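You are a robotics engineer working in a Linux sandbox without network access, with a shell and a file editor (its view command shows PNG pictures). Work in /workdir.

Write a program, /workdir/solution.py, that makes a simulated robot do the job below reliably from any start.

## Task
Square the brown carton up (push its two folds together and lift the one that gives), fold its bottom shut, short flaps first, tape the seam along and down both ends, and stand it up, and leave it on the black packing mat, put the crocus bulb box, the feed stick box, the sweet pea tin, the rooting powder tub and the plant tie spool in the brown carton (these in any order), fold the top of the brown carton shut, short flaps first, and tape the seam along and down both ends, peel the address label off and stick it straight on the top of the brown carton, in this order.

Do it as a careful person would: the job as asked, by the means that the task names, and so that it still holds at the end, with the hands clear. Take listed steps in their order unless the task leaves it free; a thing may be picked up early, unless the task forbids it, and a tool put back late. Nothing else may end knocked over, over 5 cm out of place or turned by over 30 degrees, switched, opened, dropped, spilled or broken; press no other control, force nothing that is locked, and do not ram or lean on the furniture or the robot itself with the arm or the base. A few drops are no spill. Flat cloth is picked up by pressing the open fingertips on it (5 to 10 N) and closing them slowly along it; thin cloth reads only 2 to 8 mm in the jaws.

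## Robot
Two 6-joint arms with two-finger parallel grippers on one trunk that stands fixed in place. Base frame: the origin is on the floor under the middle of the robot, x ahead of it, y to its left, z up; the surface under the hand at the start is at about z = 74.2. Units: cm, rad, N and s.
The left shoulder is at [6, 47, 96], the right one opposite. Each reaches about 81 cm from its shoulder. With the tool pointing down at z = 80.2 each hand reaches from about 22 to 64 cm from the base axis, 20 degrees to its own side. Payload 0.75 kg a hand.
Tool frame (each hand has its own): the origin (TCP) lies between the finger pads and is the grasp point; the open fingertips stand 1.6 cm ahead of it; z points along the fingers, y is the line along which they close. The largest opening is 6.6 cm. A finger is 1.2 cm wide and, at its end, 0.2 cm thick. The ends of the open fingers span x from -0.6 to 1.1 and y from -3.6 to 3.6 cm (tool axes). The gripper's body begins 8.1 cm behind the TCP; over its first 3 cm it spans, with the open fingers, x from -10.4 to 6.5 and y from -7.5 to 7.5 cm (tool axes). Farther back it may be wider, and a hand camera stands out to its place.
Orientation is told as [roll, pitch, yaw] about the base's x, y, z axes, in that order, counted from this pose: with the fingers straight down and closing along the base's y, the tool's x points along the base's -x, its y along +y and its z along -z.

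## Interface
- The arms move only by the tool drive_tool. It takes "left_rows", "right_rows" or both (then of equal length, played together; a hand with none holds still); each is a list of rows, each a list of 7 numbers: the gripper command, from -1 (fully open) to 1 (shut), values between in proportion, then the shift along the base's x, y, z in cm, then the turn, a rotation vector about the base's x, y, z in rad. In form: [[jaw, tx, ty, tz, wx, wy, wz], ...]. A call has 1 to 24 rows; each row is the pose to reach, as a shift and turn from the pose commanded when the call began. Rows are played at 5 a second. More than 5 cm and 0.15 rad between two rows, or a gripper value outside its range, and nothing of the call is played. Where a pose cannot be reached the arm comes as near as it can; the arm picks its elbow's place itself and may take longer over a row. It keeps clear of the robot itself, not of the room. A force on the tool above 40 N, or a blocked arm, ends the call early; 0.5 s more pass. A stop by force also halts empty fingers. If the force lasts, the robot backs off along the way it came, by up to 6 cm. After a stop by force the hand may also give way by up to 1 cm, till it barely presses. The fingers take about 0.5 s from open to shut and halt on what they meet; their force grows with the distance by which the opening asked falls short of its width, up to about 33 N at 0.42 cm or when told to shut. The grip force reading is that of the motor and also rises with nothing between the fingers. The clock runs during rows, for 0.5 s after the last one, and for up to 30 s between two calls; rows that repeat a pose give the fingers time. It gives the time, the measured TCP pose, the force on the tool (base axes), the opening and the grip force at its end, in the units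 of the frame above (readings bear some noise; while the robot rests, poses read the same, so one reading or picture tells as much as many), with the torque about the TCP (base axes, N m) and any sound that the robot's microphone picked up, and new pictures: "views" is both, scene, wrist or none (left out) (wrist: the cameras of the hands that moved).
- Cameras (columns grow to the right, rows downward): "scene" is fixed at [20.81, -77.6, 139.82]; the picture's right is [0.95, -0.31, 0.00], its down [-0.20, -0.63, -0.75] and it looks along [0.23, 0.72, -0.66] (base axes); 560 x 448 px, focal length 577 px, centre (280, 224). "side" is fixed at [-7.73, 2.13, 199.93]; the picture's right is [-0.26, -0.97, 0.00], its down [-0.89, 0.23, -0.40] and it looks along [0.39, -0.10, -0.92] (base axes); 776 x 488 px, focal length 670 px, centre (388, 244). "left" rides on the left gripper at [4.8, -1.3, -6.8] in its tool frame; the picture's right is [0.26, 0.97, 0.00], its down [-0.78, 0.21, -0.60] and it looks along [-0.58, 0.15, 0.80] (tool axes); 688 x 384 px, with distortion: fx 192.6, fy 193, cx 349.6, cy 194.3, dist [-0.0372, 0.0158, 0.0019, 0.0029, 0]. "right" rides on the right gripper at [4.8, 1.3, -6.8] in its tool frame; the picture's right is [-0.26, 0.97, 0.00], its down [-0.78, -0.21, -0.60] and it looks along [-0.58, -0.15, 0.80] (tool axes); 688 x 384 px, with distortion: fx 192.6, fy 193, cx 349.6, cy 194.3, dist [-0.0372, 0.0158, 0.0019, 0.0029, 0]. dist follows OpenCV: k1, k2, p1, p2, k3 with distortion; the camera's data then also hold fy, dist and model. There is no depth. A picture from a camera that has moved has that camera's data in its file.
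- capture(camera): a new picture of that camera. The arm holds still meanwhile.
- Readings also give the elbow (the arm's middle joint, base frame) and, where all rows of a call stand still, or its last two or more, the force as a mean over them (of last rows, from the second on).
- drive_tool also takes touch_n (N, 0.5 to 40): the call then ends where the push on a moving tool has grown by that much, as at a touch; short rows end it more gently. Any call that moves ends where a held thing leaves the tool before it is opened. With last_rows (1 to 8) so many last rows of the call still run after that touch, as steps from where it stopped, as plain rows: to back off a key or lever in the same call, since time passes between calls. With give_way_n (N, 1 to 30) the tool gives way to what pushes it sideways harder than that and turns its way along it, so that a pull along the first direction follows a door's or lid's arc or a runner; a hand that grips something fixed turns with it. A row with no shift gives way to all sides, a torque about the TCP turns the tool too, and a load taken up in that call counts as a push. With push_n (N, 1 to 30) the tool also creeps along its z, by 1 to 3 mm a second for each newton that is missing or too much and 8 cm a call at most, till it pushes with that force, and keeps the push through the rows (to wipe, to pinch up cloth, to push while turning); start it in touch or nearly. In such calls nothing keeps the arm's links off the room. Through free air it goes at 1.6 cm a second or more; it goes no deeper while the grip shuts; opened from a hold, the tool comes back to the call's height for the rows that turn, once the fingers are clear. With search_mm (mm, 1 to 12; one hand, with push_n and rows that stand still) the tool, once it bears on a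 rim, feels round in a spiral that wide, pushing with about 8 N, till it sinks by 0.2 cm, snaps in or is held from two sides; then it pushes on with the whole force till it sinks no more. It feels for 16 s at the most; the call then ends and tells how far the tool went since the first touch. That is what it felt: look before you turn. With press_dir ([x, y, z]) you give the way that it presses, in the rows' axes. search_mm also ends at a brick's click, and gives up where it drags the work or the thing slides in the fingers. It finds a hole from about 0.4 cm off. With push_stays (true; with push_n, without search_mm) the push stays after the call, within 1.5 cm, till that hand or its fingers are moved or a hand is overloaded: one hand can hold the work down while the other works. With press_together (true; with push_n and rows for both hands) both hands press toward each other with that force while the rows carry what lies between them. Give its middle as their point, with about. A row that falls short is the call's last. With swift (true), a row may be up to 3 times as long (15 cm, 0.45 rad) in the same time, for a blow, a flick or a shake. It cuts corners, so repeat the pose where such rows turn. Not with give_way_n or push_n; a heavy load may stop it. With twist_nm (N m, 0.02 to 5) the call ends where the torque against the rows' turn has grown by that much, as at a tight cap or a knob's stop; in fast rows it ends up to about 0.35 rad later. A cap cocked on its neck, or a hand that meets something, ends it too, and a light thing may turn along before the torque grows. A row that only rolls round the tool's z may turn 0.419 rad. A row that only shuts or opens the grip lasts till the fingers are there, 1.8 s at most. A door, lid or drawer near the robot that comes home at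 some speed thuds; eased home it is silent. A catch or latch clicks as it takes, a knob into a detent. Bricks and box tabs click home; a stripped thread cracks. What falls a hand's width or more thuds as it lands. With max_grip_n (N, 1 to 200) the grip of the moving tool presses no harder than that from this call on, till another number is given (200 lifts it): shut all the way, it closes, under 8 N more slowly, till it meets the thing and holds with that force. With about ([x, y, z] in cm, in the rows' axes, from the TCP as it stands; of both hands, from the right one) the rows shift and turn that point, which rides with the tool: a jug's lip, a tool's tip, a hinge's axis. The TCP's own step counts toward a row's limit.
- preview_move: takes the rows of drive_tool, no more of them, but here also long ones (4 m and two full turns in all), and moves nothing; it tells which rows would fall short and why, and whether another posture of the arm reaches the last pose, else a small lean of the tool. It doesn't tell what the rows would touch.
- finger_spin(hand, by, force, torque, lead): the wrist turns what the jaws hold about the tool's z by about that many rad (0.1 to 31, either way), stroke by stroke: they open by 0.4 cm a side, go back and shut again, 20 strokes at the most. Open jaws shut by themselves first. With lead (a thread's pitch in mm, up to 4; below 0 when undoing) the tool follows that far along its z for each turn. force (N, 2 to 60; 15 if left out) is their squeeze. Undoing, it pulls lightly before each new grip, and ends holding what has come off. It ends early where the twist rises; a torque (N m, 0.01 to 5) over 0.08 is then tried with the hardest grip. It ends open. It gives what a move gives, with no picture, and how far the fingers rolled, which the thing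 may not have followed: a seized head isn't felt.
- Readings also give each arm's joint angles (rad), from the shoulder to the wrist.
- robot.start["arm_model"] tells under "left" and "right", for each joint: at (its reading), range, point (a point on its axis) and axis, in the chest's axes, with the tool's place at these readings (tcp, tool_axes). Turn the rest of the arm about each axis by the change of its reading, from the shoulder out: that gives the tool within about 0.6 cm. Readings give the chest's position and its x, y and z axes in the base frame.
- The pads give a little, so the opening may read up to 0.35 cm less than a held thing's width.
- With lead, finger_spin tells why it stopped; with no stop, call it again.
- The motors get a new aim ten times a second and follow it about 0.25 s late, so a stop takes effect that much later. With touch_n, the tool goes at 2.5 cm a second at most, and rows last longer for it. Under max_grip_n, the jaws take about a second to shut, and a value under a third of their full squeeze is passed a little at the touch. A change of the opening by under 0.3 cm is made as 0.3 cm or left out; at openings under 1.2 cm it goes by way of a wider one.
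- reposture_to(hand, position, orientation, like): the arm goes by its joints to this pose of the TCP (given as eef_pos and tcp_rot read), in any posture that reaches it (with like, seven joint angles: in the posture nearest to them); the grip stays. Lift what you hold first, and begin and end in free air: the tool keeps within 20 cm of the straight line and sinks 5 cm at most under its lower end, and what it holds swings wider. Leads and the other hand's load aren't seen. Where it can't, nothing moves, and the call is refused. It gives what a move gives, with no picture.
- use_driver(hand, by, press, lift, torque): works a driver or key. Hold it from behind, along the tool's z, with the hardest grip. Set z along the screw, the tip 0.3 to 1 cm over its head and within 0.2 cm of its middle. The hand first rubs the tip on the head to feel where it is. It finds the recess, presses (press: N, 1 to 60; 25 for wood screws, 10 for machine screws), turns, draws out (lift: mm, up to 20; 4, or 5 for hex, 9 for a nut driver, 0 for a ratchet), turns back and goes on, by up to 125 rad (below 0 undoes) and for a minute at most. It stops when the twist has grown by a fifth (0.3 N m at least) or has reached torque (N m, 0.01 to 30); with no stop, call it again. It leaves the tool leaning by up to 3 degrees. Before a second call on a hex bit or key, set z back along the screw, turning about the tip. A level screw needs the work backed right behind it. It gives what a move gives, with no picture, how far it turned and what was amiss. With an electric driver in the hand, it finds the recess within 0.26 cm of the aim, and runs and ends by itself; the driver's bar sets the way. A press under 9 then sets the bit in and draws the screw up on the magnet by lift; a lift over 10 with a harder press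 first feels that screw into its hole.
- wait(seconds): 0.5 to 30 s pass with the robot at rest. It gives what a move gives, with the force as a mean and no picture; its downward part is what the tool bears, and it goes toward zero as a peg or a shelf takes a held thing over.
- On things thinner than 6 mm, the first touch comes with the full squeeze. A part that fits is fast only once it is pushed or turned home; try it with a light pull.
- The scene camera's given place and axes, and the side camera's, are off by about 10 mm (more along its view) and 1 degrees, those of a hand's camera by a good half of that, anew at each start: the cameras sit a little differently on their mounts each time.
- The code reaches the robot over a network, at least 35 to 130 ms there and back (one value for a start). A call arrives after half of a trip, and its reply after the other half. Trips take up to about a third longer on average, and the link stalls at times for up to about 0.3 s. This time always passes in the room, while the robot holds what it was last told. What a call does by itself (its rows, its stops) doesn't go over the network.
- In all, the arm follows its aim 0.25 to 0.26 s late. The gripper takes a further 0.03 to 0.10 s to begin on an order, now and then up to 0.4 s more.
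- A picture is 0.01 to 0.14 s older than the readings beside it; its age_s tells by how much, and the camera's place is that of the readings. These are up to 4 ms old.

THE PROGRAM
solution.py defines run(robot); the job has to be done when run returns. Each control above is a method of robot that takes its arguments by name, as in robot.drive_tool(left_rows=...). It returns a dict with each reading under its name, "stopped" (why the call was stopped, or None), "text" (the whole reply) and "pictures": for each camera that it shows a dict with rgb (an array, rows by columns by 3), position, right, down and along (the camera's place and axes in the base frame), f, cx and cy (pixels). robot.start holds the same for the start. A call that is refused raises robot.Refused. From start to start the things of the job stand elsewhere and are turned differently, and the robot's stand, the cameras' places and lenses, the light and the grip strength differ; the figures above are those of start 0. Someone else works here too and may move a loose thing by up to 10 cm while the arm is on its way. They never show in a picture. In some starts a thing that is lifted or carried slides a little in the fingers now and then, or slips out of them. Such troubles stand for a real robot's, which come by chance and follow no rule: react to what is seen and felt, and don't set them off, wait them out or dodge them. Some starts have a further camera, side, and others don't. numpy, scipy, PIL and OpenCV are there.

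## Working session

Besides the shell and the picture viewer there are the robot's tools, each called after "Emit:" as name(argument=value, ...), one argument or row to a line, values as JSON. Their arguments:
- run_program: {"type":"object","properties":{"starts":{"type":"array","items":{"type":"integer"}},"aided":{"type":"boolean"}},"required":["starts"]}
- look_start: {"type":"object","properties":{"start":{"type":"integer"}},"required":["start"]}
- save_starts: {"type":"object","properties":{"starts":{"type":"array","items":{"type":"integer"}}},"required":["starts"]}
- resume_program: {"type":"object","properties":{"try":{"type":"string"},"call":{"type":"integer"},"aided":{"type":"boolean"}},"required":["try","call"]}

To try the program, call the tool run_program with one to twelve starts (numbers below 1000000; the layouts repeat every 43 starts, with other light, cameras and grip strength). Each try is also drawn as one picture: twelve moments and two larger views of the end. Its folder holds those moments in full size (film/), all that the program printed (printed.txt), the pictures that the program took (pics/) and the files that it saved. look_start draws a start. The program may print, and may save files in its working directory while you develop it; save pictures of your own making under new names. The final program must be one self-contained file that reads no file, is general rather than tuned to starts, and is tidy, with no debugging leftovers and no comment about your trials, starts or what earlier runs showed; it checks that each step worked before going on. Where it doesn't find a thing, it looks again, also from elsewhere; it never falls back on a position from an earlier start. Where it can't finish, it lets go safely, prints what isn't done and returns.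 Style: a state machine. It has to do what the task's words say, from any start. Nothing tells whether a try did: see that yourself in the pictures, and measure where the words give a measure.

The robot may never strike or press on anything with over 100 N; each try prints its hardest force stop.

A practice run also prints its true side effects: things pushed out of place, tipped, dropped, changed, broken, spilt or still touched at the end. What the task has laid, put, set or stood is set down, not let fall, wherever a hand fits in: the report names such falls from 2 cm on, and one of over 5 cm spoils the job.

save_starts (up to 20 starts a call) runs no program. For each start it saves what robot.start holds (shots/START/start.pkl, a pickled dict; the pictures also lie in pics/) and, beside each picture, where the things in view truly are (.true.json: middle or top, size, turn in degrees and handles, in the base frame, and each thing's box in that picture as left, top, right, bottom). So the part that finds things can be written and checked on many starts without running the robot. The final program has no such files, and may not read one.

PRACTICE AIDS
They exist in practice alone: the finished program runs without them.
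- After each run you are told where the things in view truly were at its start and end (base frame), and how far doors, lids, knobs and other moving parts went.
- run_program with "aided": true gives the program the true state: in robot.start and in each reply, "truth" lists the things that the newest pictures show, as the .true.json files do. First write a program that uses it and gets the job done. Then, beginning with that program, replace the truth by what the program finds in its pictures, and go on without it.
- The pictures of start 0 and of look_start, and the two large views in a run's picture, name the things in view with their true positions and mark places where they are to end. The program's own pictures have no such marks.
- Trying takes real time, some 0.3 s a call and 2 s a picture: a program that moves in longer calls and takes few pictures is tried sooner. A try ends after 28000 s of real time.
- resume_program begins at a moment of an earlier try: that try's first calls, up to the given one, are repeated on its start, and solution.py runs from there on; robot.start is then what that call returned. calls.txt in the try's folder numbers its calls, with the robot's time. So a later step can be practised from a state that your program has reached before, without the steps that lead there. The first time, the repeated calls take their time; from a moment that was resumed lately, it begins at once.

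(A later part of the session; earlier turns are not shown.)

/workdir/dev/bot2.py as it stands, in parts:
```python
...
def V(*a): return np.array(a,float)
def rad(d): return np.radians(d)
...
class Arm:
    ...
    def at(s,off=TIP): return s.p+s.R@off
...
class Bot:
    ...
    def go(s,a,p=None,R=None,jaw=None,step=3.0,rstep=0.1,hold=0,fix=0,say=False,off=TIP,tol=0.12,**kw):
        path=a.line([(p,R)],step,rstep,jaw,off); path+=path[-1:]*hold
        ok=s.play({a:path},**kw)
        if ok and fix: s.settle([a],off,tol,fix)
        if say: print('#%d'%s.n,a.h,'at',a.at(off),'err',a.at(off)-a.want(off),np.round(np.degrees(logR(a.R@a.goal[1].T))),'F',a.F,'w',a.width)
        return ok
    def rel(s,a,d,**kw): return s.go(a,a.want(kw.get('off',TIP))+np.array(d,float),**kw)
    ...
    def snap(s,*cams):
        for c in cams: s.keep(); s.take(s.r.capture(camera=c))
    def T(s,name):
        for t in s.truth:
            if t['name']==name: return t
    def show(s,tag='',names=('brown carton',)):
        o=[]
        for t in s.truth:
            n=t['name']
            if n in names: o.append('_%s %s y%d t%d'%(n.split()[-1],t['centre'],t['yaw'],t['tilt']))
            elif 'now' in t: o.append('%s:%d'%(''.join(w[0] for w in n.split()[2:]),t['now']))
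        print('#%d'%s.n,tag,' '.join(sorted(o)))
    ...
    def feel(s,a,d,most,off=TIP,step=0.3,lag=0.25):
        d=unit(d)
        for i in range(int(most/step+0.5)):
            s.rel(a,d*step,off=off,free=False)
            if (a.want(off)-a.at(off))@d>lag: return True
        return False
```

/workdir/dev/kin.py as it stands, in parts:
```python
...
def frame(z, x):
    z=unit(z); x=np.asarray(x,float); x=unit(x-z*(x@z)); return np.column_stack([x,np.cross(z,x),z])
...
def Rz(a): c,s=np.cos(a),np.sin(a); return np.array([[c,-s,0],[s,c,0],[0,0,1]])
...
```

View /workdir/tmp/a.png

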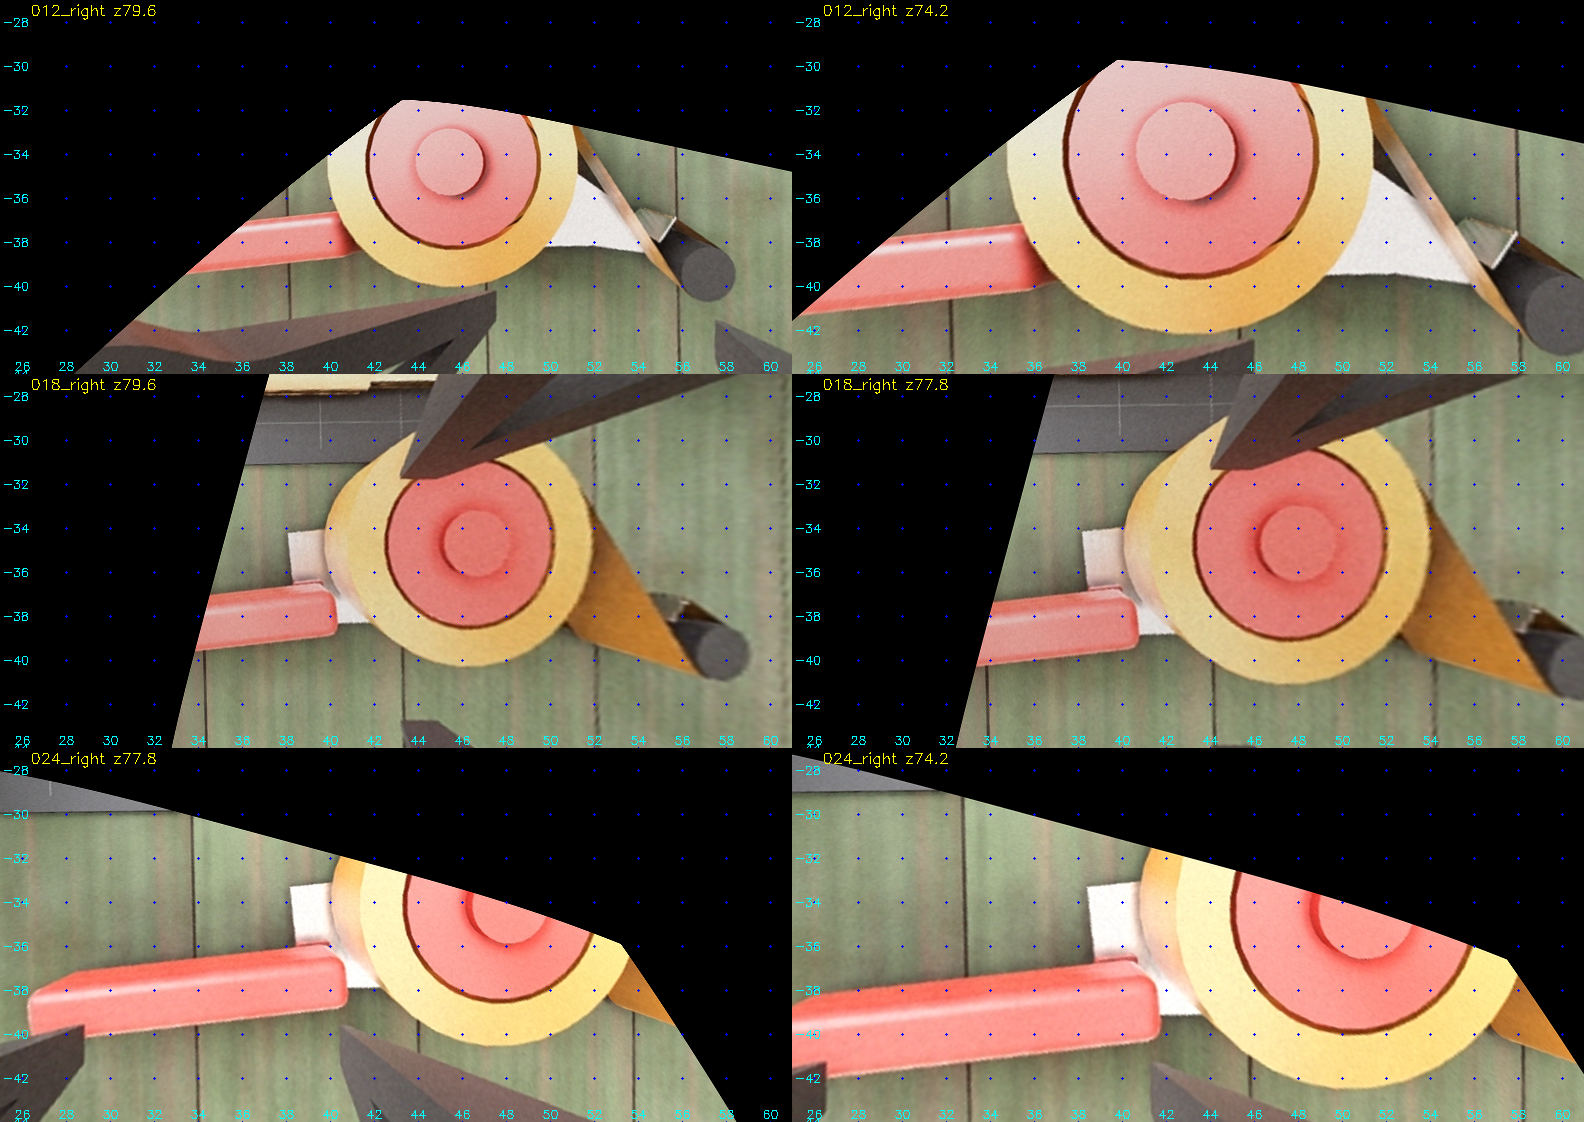

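View /workdir/tmp/b.png

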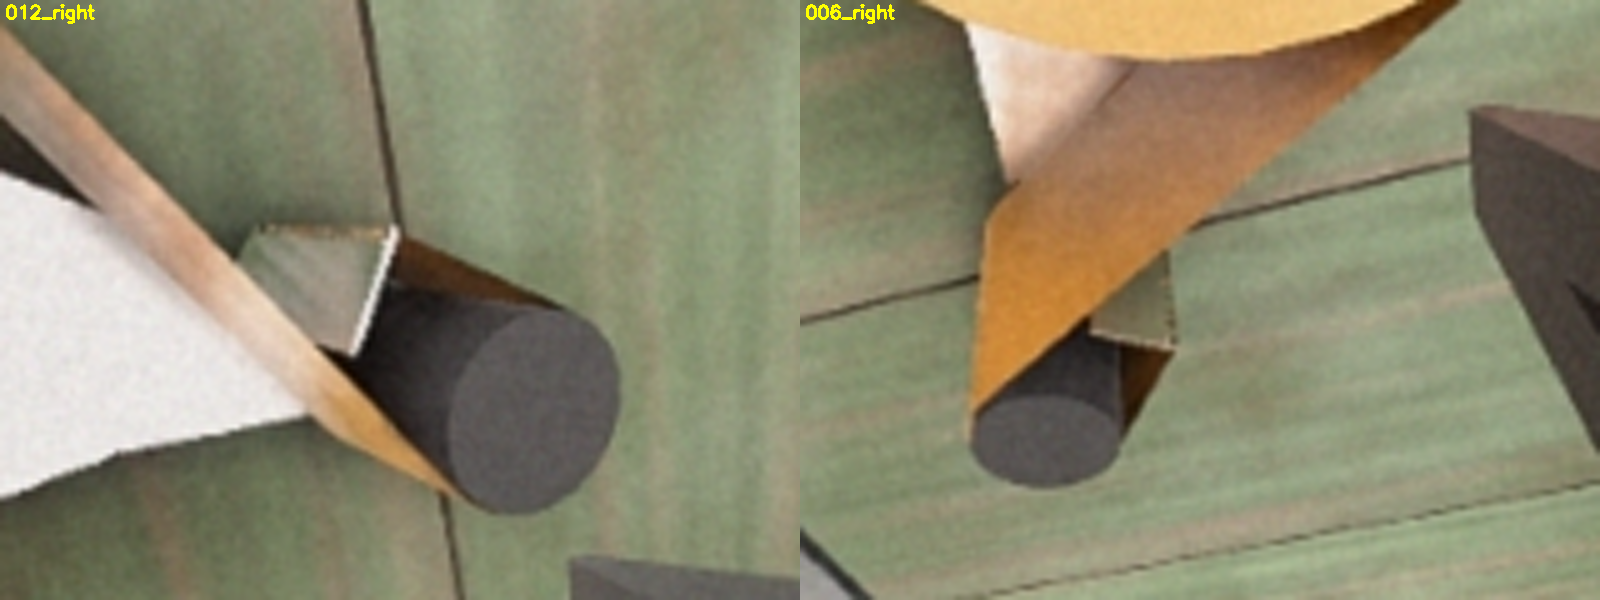

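```bash
cd /workdir; cat > dev/e14.py <<'EOF'
def gunR(tilt):
    # hand along +y, roller down; tilt>0 leans the handle toward the robot
    gx=V(np.sin(rad(tilt)),0,-np.cos(rad(tilt)))
    return frame(Y,-gx)
def main(b):
    L,R=b.L,b.R
    b.snap('side')
    Rg=Rz(rad(5)); roller=V(42.9,-35.8,76.9)+Rg@V(14.15,-5.05,0)
    Rt=frame(-Z,-Rg@X); g=roller+Rg@V(-20,3.36,0); g[2]=76.3
    b.go(R,g+12*Z,Rt,jaw=-0.6,off=O); b.go(R,g+3*Z,off=O,fix=1); b.go(R,g,off=O,step=1,fix=1,say=1)
    b.go(R,jaw=1,hold=3,free=False,say=1); b.snap('right')
    off=R.R.T@(roller-R.p); print('off',off)
    F0=R.F; T0=R.T
    b.rel(R,5*Z,step=1,say=1); print(R.T,b.T('red tape gun')); b.snap('right')
    b.rel(R,-1*Z,step=1,say=1); print(R.T)
    b.go(R,V(36,-32,103),off=O,say=1); print(b.T('red tape gun'))
    b.go(R,V(48,-12,86),gunR(0),off=off,fix=1,say=1); b.snap('right','scene','side'); print(b.T('red tape gun'))
    b.mem['off']=off
    RL=frame([0,-np.sin(rad(35)),-np.cos(rad(35))],Y)
    b.go(L,V(38,-2,80),RL,jaw=-1); b.feel(L,-Z,6,step=0.5); b.rel(L,-0.8*Z,free=False,say=1)
    b.go(R,V(48,-12,78.5),off=off,fix=1)
    b.feel(R,-Z,4,off=off); print(R.at(off),R.F)
    b.snap('left','right')
    for i in range(6):
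        b.rel(R,-2.5*X,off=off,free=False,step=1,say=1); print(R.T,R.width)
    b.snap('left','right','scene','side'); print([t['name'] for t in b.truth]); print(b.T('red tape gun')); b.show()
    b.rel(R,6*Z,free=False,step=1,say=1); b.snap('left','right','scene')
EOF
./mk dev/e14.py
```

```text
(no output)
```

Emit:
run_program(
  starts=[21],
  aided=true,
)

```text
start 21: the program ran to its end; ended at 52 s after 52 calls; force stops 0; side effects: sw carton left is still touched; sw gun is still touched; picture: runs/030_start21/film.png
truly, at the start (base frame, cm): brown carton middle [38.5, 0.5, 74.4], turned -90.0 degrees; black packing mat top [38.5, -7.0, 74.2], turned 90.0 degrees; crocus bulb box middle [33.4, 27.2, 76.0], turned -89.0 degrees; brown carton inside top [34.0, 0.5, 82.0], turned -90.0 degrees; feed stick box middle [42.5, 24.8, 75.2], turned -70.0 degrees; sweet pea tin middle [54.4, 19.2, 75.1], turned -37.0 degrees; rooting powder tub middle [56.6, 27.4, 76.0], turned -85.0 degrees; plant tie spool middle [56.5, 3.4, 76.0], turned 29.0 degrees; address label middle [61.5, -17.0, 81.5], turned -90.0 degrees; hanging planter middle [57.0, 41.0, 121.1], turned 90.0 degrees; brown carton front bottom flap middle [29.6, 0.5, 74.4], turned to 0.0 degrees (shut 90.0, open 0.0); brown carton back bottom flap middle [29.6, -14.5, 75.3], turned to 0.0 degrees (shut 90.0, open 0.0); brown carton left wall middle [38.5, 4.0, 75.0], turned to 2.0 degrees (shut 90.0, open 0.0); brown carton left bottom flap middle [30.0, 4.0, 75.0], turned to 0.0 degrees (shut 90.0, open 0.0); brown carton back wall middle [38.5, -14.5, 75.3], turned to 178.0 degrees (shut 90.0, open 0.0); brown carton left top flap middle [47.0, 4.0, 75.0], turned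 to 0.0 degrees (shut 90.0, open 0.0)
truly, at the end (base frame, cm): black packing mat top [38.5, -7.0, 74.2], turned 90.0 degrees; crocus bulb box middle [33.4, 27.2, 76.0], turned -89.0 degrees; brown carton inside top [32.4, -1.3, 82.0], turned -93.0 degrees; feed stick box middle [42.5, 24.8, 75.2], turned -70.0 degrees; sweet pea tin middle [54.4, 19.2, 75.1], turned -37.0 degrees; rooting powder tub middle [56.6, 27.4, 76.0], turned -85.0 degrees; plant tie spool middle [56.5, 3.4, 76.0], turned 29.0 degrees; address label middle [61.5, -17.0, 81.5], turned -90.0 degrees; brown carton left wall middle [37.0, 2.0, 75.0], turned to 2.0 degrees (shut 90.0, open 0.0); brown carton front bottom flap middle [27.9, -1.1, 74.4], turned to 0.1 degrees (shut 90.0, open 0.0); red tape gun middle [41.0, -10.3, 96.8], turned 51.0 degrees; brown carton left bottom flap middle [28.5, 2.4, 75.0], turned to 0.0 degrees (shut 90.0, open 0.0); brown carton front top flap middle [45.7, -1.9, 74.4], turned to 0.0 degrees (shut 90.0, open 0.0); brown carton left top flap middle [45.5, 1.7, 75.0], turned to 0.0 degrees (shut 90.0, open 0.0); brown carton back wall middle [36.2, -16.4, 75.3], turned to 178.0 degrees (shut 90.0, open 0.0); brown carton back bottom flap middle [27.3, -16.0, 75.3], turned to 0.0 degrees (shut 90.0, open 0.0)
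truly, parts that move: brown carton front bottom flap turns from 90 (shut) to 0 (open) degrees: 0 at the start, 0 to 0.1 on the way, 0.1 at the end; brown carton back bottom flap turns from 90 (shut) to 0 (open) degrees: 0 at the start, 0 to 0 on the way, 0 at the end; brown carton left wall turns from 90 (shut) to 0 (open) degrees: 2 at the start, 2 to 2 on the way, 2 at the end; brown carton left bottom flap turns from 90 (shut) to 0 (open) degrees: 0 at the start, 0 to 0 on the way, 0 at the end; brown carton back wall turns from 90 (shut) to 0 (open) degrees: 178 at the start, 178 to 178 on the way, 178 at the end; brown carton left top flap turns from 90 (shut) to 0 (open) degrees: 0 at the start, 0 to 0 on the way, 0 at the end; brown carton back top flap turns from 90 (shut) to 0 (open) degrees: 0 at the start, 0 to 0 on the way, 0 at the end; brown carton right wall turns from 90 (shut) to 0 (open) degrees: 2 at the start, 2 to 2 on the way, 2 at the end
-0.19 -0.23 -0.35] [-0.  1. -0.] F [-0.4  0.7 -8.5] w 2.19
[-0.1   0.2   0.04] {'name': 'red tape gun', 'centre': [42.9, -36.0, 80.0], 'size': [30.7, 12.5, 5.8], 'yaw': 4.0, 'tilt': 13, 'foot_top_z': [73.5, 86.6], 'handles': [[34.0, -38.3, 82.2]]}
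#10 right at [ 37.52 -37.92  78.94] err [0.3  0.08 0.24] [ 0. -1. -0.] F [ 0.5 -0.9  1.7] w 2.17
[-0.21 -0.19 -0.07]
#11 right at [ 36.29 -31.76 102.51] err [ 0.29  0.24 -0.49] [-1.  1. -0.] F [ 0.8 -0.4 -8.5] w 2.17
{'name': 'red tape gun', 'centre': [41.9, -29.9, 99.0], 'size': [30.7, 12.5, 5.8], 'yaw': 1.0, 'tilt': 37, 'foot_top_z': [87.4, 110.7], 'handles': [[34.4, -31.8, 104.7]]}
#14 right at [ 47.93 -11.96  85.88] err [-0.07  0.04 -0.12] [ 0.  0. -0.] F [-9.5 -1.8 -3.7] w 2.17
{'name': 'red tape gun', 'centre': [52.6, -7.6, 99.8], 'size': [30.7, 12.5, 5.8], 'yaw': 94.0, 'tilt': 126, 'foot_top_z': [85.4, 114.1], 'handles': [[51.2, -13.1, 107.4]]}
#28 left at [38.26 -2.62 76.1 ] err [ 0.26 -0.62  1.4 ] [-1. -1. -0.] F [-5.7  8.  14.2] w 6.57
[ 48.02 -11.85  76.96] [ 1.   0.6 -0.2]
#39 right at [ 46.2  -12.2   76.47] err [ 0.7  -0.2  -0.23] [ 0. -0. -1.] F [11.6  2.5 -9.1] w 2.17
[-0.33 -0.24 -0.1 ] 2.17
#40 right at [ 44.68 -12.53  76.73] err [ 1.68 -0.53  0.03] [ 1. -1. -3.] F [12.7  1.7 -9.1] w 2.19
[-0.14 -0.46 -0.39] 2.19
#41 right at [ 42.86 -12.74  77.01] err [ 2.36 -0.74  0.31] [ 1. -1. -3.] F [13.5  2.1 -9.3] w 2.34
[-0.08 -0.6  -0.55] 2.34
#42 right at [ 41.03 -12.79  77.35] err [ 3.03 -0.79  0.65] [ 1. -2. -4.] F [13.2  2.4 -8. ] w 2.45
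[ 0.08 -0.82 -0.71] 2.45
#43 right at [ 39.12 -12.61  77.75] err [ 3.62 -0.61  1.05] [ 1. -2. -5.] F [15.2  3.1 -7.8] w 2.6
[ 0.25 -0.99 -0.75] 2.6
#44 right at [ 37.26 -12.52  77.98] err [ 4.26 -0.52  1.28] [ 2. -3. -6.] F [18.3  3.5 -8.8] w 2.75
[ 0.34 -1.21 -0.8 ] 2.75
['black packing mat', 'crocus bulb box', 'brown carton inside', 'feed stick box', 'sweet pea tin', 'rooting powder tub', 'plant tie spool', 'address label', 'brown carton left wall', 'brown carton front bottom flap', 'red tape gun', 'brown carton left bottom flap', 'brown carton front top flap', 'brown carton left top flap', 'brown carton back wall', 'brown carton back bottom flap']
{'name': 'red tape gun', 'centre': [43.1, -10.2, 92.5], 'size': [30.7, 12.5, 5.8], 'yaw': 50.0, 'tilt': 116, 'foot_top_z': [76.4, 108.7], 'handles': [[38.2, -13.9, 99.7]]}
#48  bbf:0 bw:178 fbf:0 ftf:0 lbf:0 ltf:0 lw:2
#49 right at [ 38.35 -10.29 103.14] err [ 1.93 -0.65  0.44] [ 1. -1. -3.] F [  5.8  -0.3 -11.5] w 2.56
```

```bash
cd /workdir; ls; ls runs | tail -5; ls runs/030_start21 runs/030_start21/film runs/030_start21/pics; cat runs/030_start21/printed.txt | head -60; cat dev/e14.py
```

```text
__pycache__
dev
mk
pics
runs
shots
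solution.py
start0
tmp
tools
026_start21
027_start21
028_start21
029_start21
030_start21
runs/030_start21:
calls.txt
film
film.png
pics
printed.txt
solution.py
states.pkl

runs/030_start21/film:
00_0s.png
01_6s.png
02_11s.png
03_19s.png
04_21s.png
05_26s.png
06_37s.png
07_42s.png
08_49s.png
09_49s.png
10_52s.png
11_52s.png

runs/030_start21/pics:
000_left.json
000_left.png
000_right.json
000_right.png
000_scene.json
000_scene.png
000_side.json
000_side.png
001_side.json
001_side.png
008_right.json
008_right.png
010_right.json
010_right.png
018_right.json
018_right.png
019_scene.json
019_scene.png
020_side.json
020_side.png
043_left.json
043_left.png
044_right.json
044_right.png
053_left.json
053_left.png
054_right.json
054_right.png
055_scene.json
055_scene.png
056_side.json
056_side.png
058_left.json
058_left.png
059_right.json
059_right.png
060_scene.json
060_scene.png
#5 right at [ 37.19 -37.95  76.36] err [-0.03  0.04  0.06] [ 0. -0. -0.] F [0.4 1.  2.9] w 5.3
#6 right at [ 37.19 -37.95  74.66] err [-0.03  0.04 -0.04] [0. 0. 0.] F [-5.  -0.4  5.2] w 2.17
off [-20.01  -3.43  -0.75]
#8 right at [ 37.03 -38.22  79.35] err [-0.19 -0.23 -0.35] [-0.  1. -0.] F [-0.4  0.7 -8.5] w 2.19
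[-0.1   0.2   0.04] {'name': 'red tape gun', 'centre': [42.9, -36.0, 80.0], 'size': [30.7, 12.5, 5.8], 'yaw': 4.0, 'tilt': 13, 'foot_top_z': [73.5, 86.6], 'handles': [[34.0, -38.3, 82.2]]}
#10 right at [ 37.52 -37.92  78.94] err [0.3  0.08 0.24] [ 0. -1. -0.] F [ 0.5 -0.9  1.7] w 2.17
[-0.21 -0.19 -0.07]
#11 right at [ 36.29 -31.76 102.51] err [ 0.29  0.24 -0.49] [-1.  1. -0.] F [ 0.8 -0.4 -8.5] w 2.17
{'name': 'red tape gun', 'centre': [41.9, -29.9, 99.0], 'size': [30.7, 12.5, 5.8], 'yaw': 1.0, 'tilt': 37, 'foot_top_z': [87.4, 110.7], 'handles': [[34.4, -31.8, 104.7]]}
#14 right at [ 47.93 -11.96  85.88] err [-0.07  0.04 -0.12] [ 0.  0. -0.] F [-9.5 -1.8 -3.7] w 2.17
{'name': 'red tape gun', 'centre': [52.6, -7.6, 99.8], 'size': [30.7, 12.5, 5.8], 'yaw': 94.0, 'tilt': 126, 'foot_top_z': [85.4, 114.1], 'handles': [[51.2, -13.1, 107.4]]}
#28 left at [38.26 -2.62 76.1 ] err [ 0.26 -0.62  1.4 ] [-1. -1. -0.] F [-5.7  8.  14.2] w 6.57
[ 48.02 -11.85  76.96] [ 1.   0.6 -0.2]
#39 right at [ 46.2  -12.2   76.47] err [ 0.7  -0.2  -0.23] [ 0. -0. -1.] F [11.6  2.5 -9.1] w 2.17
[-0.33 -0.24 -0.1 ] 2.17
#40 right at [ 44.68 -12.53  76.73] err [ 1.68 -0.53  0.03] [ 1. -1. -3.] F [12.7  1.7 -9.1] w 2.19
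[-0.14 -0.46 -0.39] 2.19
#41 right at [ 42.86 -12.74  77.01] err [ 2.36 -0.74  0.31] [ 1. -1. -3.] F [13.5  2.1 -9.3] w 2.34
[-0.08 -0.6  -0.55] 2.34
#42 right at [ 41.03 -12.79  77.35] err [ 3.03 -0.79  0.65] [ 1. -2. -4.] F [13.2  2.4 -8. ] w 2.45
[ 0.08 -0.82 -0.71] 2.45
#43 right at [ 39.12 -12.61  77.75] err [ 3.62 -0.61  1.05] [ 1. -2. -5.] F [15.2  3.1 -7.8] w 2.6
[ 0.25 -0.99 -0.75] 2.6
#44 right at [ 37.26 -12.52  77.98] err [ 4.26 -0.52  1.28] [ 2. -3. -6.] F [18.3  3.5 -8.8] w 2.75
[ 0.34 -1.21 -0.8 ] 2.75
['black packing mat', 'crocus bulb box', 'brown carton inside', 'feed stick box', 'sweet pea tin', 'rooting powder tub', 'plant tie spool', 'address label', 'brown carton left wall', 'brown carton front bottom flap', 'red tape gun', 'brown carton left bottom flap', 'brown carton front top flap', 'brown carton left top flap', 'brown carton back wall', 'brown carton back bottom flap']
{'name': 'red tape gun', 'centre': [43.1, -10.2, 92.5], 'size': [30.7, 12.5, 5.8], 'yaw': 50.0, 'tilt': 116, 'foot_top_z': [76.4, 108.7], 'handles': [[38.2, -13.9, 99.7]]}
#48  bbf:0 bw:178 fbf:0 ftf:0 lbf:0 ltf:0 lw:2
#49 right at [ 38.35 -10.29 103.14] err [ 1.93 -0.65  0.44] [ 1. -1. -3.] F [  5.8  -0.3 -11.5] w 2.56
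def gunR(tilt):
    # hand along +y, roller down; tilt>0 leans the handle toward the robot
    gx=V(np.sin(rad(tilt)),0,-np.cos(rad(tilt)))
    return frame(Y,-gx)
def main(b):
    L,R=b.L,b.R
    b.snap('side')
    Rg=Rz(rad(5)); roller=V(42.9,-35.8,76.9)+Rg@V(14.15,-5.05,0)
    Rt=frame(-Z,-Rg@X); g=roller+Rg@V(-20,3.36,0); g[2]=76.3
    b.go(R,g+12*Z,Rt,jaw=-0.6,off=O); b.go(R,g+3*Z,off=O,fix=1); b.go(R,g,off=O,step=1,fix=1,say=1)
    b.go(R,jaw=1,hold=3,free=False,say=1); b.snap('right')
    off=R.R.T@(roller-R.p); print('off',off)
    F0=R.F; T0=R.T
    b.rel(R,5*Z,step=1,say=1); print(R.T,b.T('red tape gun')); b.snap('right')
    b.rel(R,-1*Z,step=1,say=1); print(R.T)
    b.go(R,V(36,-32,103),off=O,say=1); print(b.T('red tape gun'))
    b.go(R,V(48,-12,86),gunR(0),off=off,fix=1,say=1); b.snap('right','scene','side'); print(b.T('red tape gun'))
    b.mem['off']=off
    RL=frame([0,-np.sin(rad(35)),-np.cos(rad(35))],Y)
    b.go(L,V(38,-2,80),RL,jaw=-1); b.feel(L,-Z,6,step=0.5); b.rel(L,-0.8*Z,free=False,say=1)
    b.go(R,V(48,-12,78.5),off=off,fix=1)
    b.feel(R,-Z,4,off=off); print(R.at(off),R.F)
    b.snap('left','right')
    for i in range(6):
        b.rel(R,-2.5*X,off=off,free=False,step=1,say=1); print(R.T,R.width)
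    b.snap('left','right','scene','side'); print([t['name'] for t in b.truth]); print(b.T('red tape gun')); b.show()
    b.rel(R,6*Z,free=False,step=1,say=1); b.snap('left','right','scene')
```

```bash
cd /workdir; cat dev/bot2.py; cat dev/sq.py; cat dev/wrap.py; cat mk
```

```text
np.set_printoptions(suppress=True,linewidth=200,precision=2)
HANDS=('left','right')
X,Y,Z=np.eye(3)
O=np.zeros(3)
def V(*a): return np.array(a,float)
def rad(d): return np.radians(d)
def norm(v): return float(np.linalg.norm(v))
TIP=V(0,0,1.6)
BAND=V(0.0054,0.0098,0.0074,0.0017,0.0017,0.005)
def jaw_for(w): return float(np.clip(1-2*w/6.6,-1,1))
class Unreachable(Exception): pass
class Arm:
    def __init__(s,h,r):
        s.h=h; s.read(r); s.aim=(s.p,s.R); s.goal=(s.p,s.R); s.gq=s.q.copy(); s.bias=np.zeros(6); s.side=np.zeros(6)
        s.jaw=1.0 if s.grip>3 else jaw_for(s.width)
    def read(s,r):
        h=s.h; s.p=np.array(r[h+'_eef_pos'],float); s.R=rpy2R(r[h+'_tcp_rot']); s.q=q6(r[h+'_joint angles'])
        q=ik(h,s.p,s.R,s.q)
        if q is not None and np.abs(q-s.q).max()<0.05: s.q=q
        s.F=np.array(r[h+'_contact_force'],float); s.T=np.array(r[h+'_ft_torque'],float); s.width=r[h+'_gripper_width']; s.grip=r[h+'_gripper_force']
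    def at(s,off=TIP): return s.p+s.R@off
    def want(s,off=TIP): return s.goal[0]+s.goal[1]@off
    def plan(s,path):
        q0,side,out=s.gq,s.side,[]
        for j,p,R in path:
            q=ik(s.h,p,R,q0)
            if margin(q)<0: raise Unreachable('%s %s %s'%(s.h,p,q))
            side=np.clip(side+(q-q0)/0.0015,-1,1); q0=q
            out.append((j,fk(s.h,q-s.bias+BAND*side),(p,R),q,side))
        return out
    def line(s,wps,step=3.0,rstep=0.1,jaw=None,off=O):
        p0,Ra=s.goal; p0=p0+Ra@off; out=[]; j=s.jaw if jaw is None else jaw
        for p,R in wps:
            p=p0 if p is None else np.array(p,float); R=Ra if R is None else R
            w=logR(R@Ra.T); a=norm(w); n=max(1,int(np.ceil(max((norm(p-p0)+a*norm(off))/step,a/rstep))))
            for k in range(1,n+1):
                Rk=rotv(w*k/n)@Ra; out.append((j,p0+(p-p0)*k/n-Rk@off,Rk))
            p0,Ra=p,R
        return out
    def here(s):
        s.goal=(s.p,s.R)
class Bot:
    def __init__(s, robot):
        s.r=robot; s.last=robot.start; s.truth=robot.start.get('truth',[]); s.n=0; s.pics=dict(robot.start.get('pictures',{}))
        s.arm={h:Arm(h,robot.start) for h in HANDS}; s.L,s.R=s.arm['left'],s.arm['right']
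    def keep(s): s.states[s.n]=pickle.dumps((s.n,{h:dict(a.__dict__) for h,a in s.arm.items()},s.mem))
    def take(s,r):
        s.n+=1; s.last=r; s.truth=r.get('truth',s.truth); s.pics.update(r.get('pictures',{}))
        if 'left_eef_pos' in r:
            for a in s.arm.values(): a.read(r)
    def play(s,paths,free=True,**kw):
        n=max(len(v) for v in paths.values())
        plans={a:a.plan(v+v[-1:]*(n-len(v))) for a,v in paths.items()}
        for k in range(0,n,24):
            rows={a.h+'_rows':[[float(j),*map(float,p-a.aim[0]),*map(float,logR(R@a.aim[1].T))] for j,(p,R),*_ in v[k:k+24]] for a,v in plans.items()}
            opts=dict(kw)
            if k+24<n: opts.pop('views',None)
            s.keep(); s.take(s.r.drive_tool(**rows,**opts)); why=s.last['stopped']
            extra={k:v for k,v in s.last.items() if not k.startswith(('left_','right_','chest','right joints allow','left joints allow')) and not k.startswith('stop') and k not in('text','clock','truth','pictures','stopped')}
            if extra: print('  ++',s.n,str(extra)[:300])
            if why:
                'as much as was asked' in why or print('  STOP',s.n,why[:150])
                for a,v in plans.items():
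                    v=v[k:k+24]; a.jaw=v[-1][0]
                    if "row's line" in why:
                        i=int(why.split('row')[1].split()[0].strip(':,'))-1; i=min(i,len(v)-1)
                        p0,Ra=v[i-1][1] if i else a.aim; p1,R1=v[i][1]; d=p1-p0
                        t=(a.p-p0)@d/max(d@d,1e-9) if d@d>1e-4 else 1
                        a.aim=(p0+d*t,rotv(logR(R1@Ra.T)*np.clip(t,0,1))@Ra); a.side=np.zeros(6)
                    else: a.aim=(a.p,a.R); a.side=np.zeros(6)
                    a.gq=ik(a.h,*a.aim,a.q)+a.bias; a.goal=fk(a.h,a.gq)
                return False
            for a,v in plans.items(): a.jaw,a.aim,a.goal,a.gq,a.side=v[k:k+24][-1]
        for a in plans:
            if free is True or (free and a in free):
                a.bias=a.bias+a.q-a.gq; a.gq=a.q.copy()
        return True
    def settle(s,arms,off=TIP,tol=0.12,n=3,**kw):
        for i in range(n):
            todo=[a for a in arms if norm(a.at(off)-a.want(off))>tol]
            if not todo: break
            s.play({a:[(a.jaw,*a.goal)] for a in todo},**kw)
    def go(s,a,p=None,R=None,jaw=None,step=3.0,rstep=0.1,hold=0,fix=0,say=False,off=TIP,tol=0.12,**kw):
        path=a.line([(p,R)],step,rstep,jaw,off); path+=path[-1:]*hold
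        ok=s.play({a:path},**kw)
        if ok and fix: s.settle([a],off,tol,fix)
        if say: print('#%d'%s.n,a.h,'at',a.at(off),'err',a.at(off)-a.want(off),np.round(np.degrees(logR(a.R@a.goal[1].T))),'F',a.F,'w',a.width)
        return ok
    def rel(s,a,d,**kw): return s.go(a,a.want(kw.get('off',TIP))+np.array(d,float),**kw)
    def both(s,dl,dr,step=1.0,**kw):
        return s.play({a:a.line([(a.goal[0]+np.array(d,float),None)],step) for a,d in ((s.L,dl),(s.R,dr))},**kw)
    def snap(s,*cams):
        for c in cams: s.keep(); s.take(s.r.capture(camera=c))
    def T(s,name):
        for t in s.truth:
            if t['name']==name: return t
    def show(s,tag='',names=('brown carton',)):
        o=[]
        for t in s.truth:
            n=t['name']
            if n in names: o.append('_%s %s y%d t%d'%(n.split()[-1],t['centre'],t['yaw'],t['tilt']))
            elif 'now' in t: o.append('%s:%d'%(''.join(w[0] for w in n.split()[2:]),t['now']))
        print('#%d'%s.n,tag,' '.join(sorted(o)))
    def wall(s):
        for n,f in (('left',1),('right',1),('back',-1)):
            t=s.T('brown carton %s wall'%n)
            if t: return t['now'] if f>0 else round(180-t['now'],1)
    def feel(s,a,d,most,off=TIP,step=0.3,lag=0.25):
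        d=unit(d)
        for i in range(int(most/step+0.5)):
            s.rel(a,d*step,off=off,free=False)
            if (a.want(off)-a.at(off))@d>lag: return True
        return False
EL,ER=V(0.6,0,1.6),V(0,-3.3,1.6)
def lean(Rc,sign,deg,x): return Rc@frame([0,sign*np.sin(rad(deg)),-np.cos(rad(deg))],x)
def pop(b):
    L,R=b.L,b.R
    b.snap('side')
    t=b.T('brown carton'); a=rad(t['yaw']+90); Rc=Rz(a); c=V(*t['centre'][:2],74.2)
    u=Rc@Y; v=Rc@X
    RL=lean(Rc,-1,18,-Y); RR=lean(Rc,1,14,-X)
    tipL=c+u*11.6; tipR=c-u*27.0
    b.play({L:L.line([(tipL+4*Z,RL)],jaw=-0.6,off=EL),R:R.line([(tipR+4*Z,RR)],jaw=-1,off=ER)})
    b.play({L:L.line([(tipL+1.2*Z,RL)],1,off=EL),R:R.line([(tipR+1.0*Z,RR)],1,off=ER)}); b.settle([L,R])
    b.feel(L,-Z,2,EL); b.feel(R,-Z,2,ER); z0=L.at(EL)[2]-0.37,R.at(ER)[2]-0.05
    b.go(L,V(*tipL[:2],z0[0]+0.39),off=EL,fix=2,tol=0.08)
    b.go(R,V(*tipR[:2],z0[1]+0.87),off=ER,fix=2,tol=0.08)
    gap=lambda:(L.at(EL)-R.at(ER))@u
    while gap()>37.5: b.rel(R,0.4*u,off=ER,step=0.2)
    A=L.at(EL); C=R.at(ER)
    def squeeze(d,lift):
        eL=A-L.at(EL); eR=C+lift*Z-R.at(ER)
        eL=eL-u*(eL@u); eR=eR-u*(eR@u); eL[2]=0
        return b.both(-d*1.3*u+0.6*eL,d*0.7*u+0.6*eR,0.5,free=False)
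    b.both(-0.3*u,0.7*u,0.2,free=False)
    b.rel(R,2.5*Z+0.1*u,step=0.5,free=False)
    for i in range(20):
        ok=squeeze(0.2,2.5)
        if not ok or b.wall()>4 or norm(L.F)>35 or norm(R.F)>35: break
    return Rc,A,z0
import pickle,base64,traceback
def run(robot):
    b=Bot(robot); b.mem={}; b.states={}
    if RESUME:
        n,arms,b.mem=pickle.loads(base64.b64decode(RESUME)); b.n=n
        for h in arms: b.arm[h].__dict__.update(arms[h])
    try: main(b)
    except Exception: print(traceback.format_exc()[-900:])
    b.keep(); pickle.dump(b.states,open('states.pkl','wb'))
#!/usr/bin/env python3
# mk [-r RUN CALL] files...   builds solution.py; with -r the arm state after that call is put in
import sys,pickle,base64,os,py_compile,glob
os.chdir('/workdir'); a=sys.argv[1:]; res='None'
if a[0]=='-r':
    run=glob.glob('runs/%s*'%a[1])[0]; S=pickle.load(open(run+'/states.pkl','rb')); n=int(a[2]); a=a[3:]
    res=repr(base64.b64encode(S[n]).decode())
src=''.join(open(f).read() for f in ['dev/kin.py','dev/cam.py','dev/bot2.py']+a)
src+='\nRESUME=%s\n'%res+open('dev/wrap.py').read()
open('solution.py','w').write(src); py_compile.compile('solution.py',doraise=True)
```

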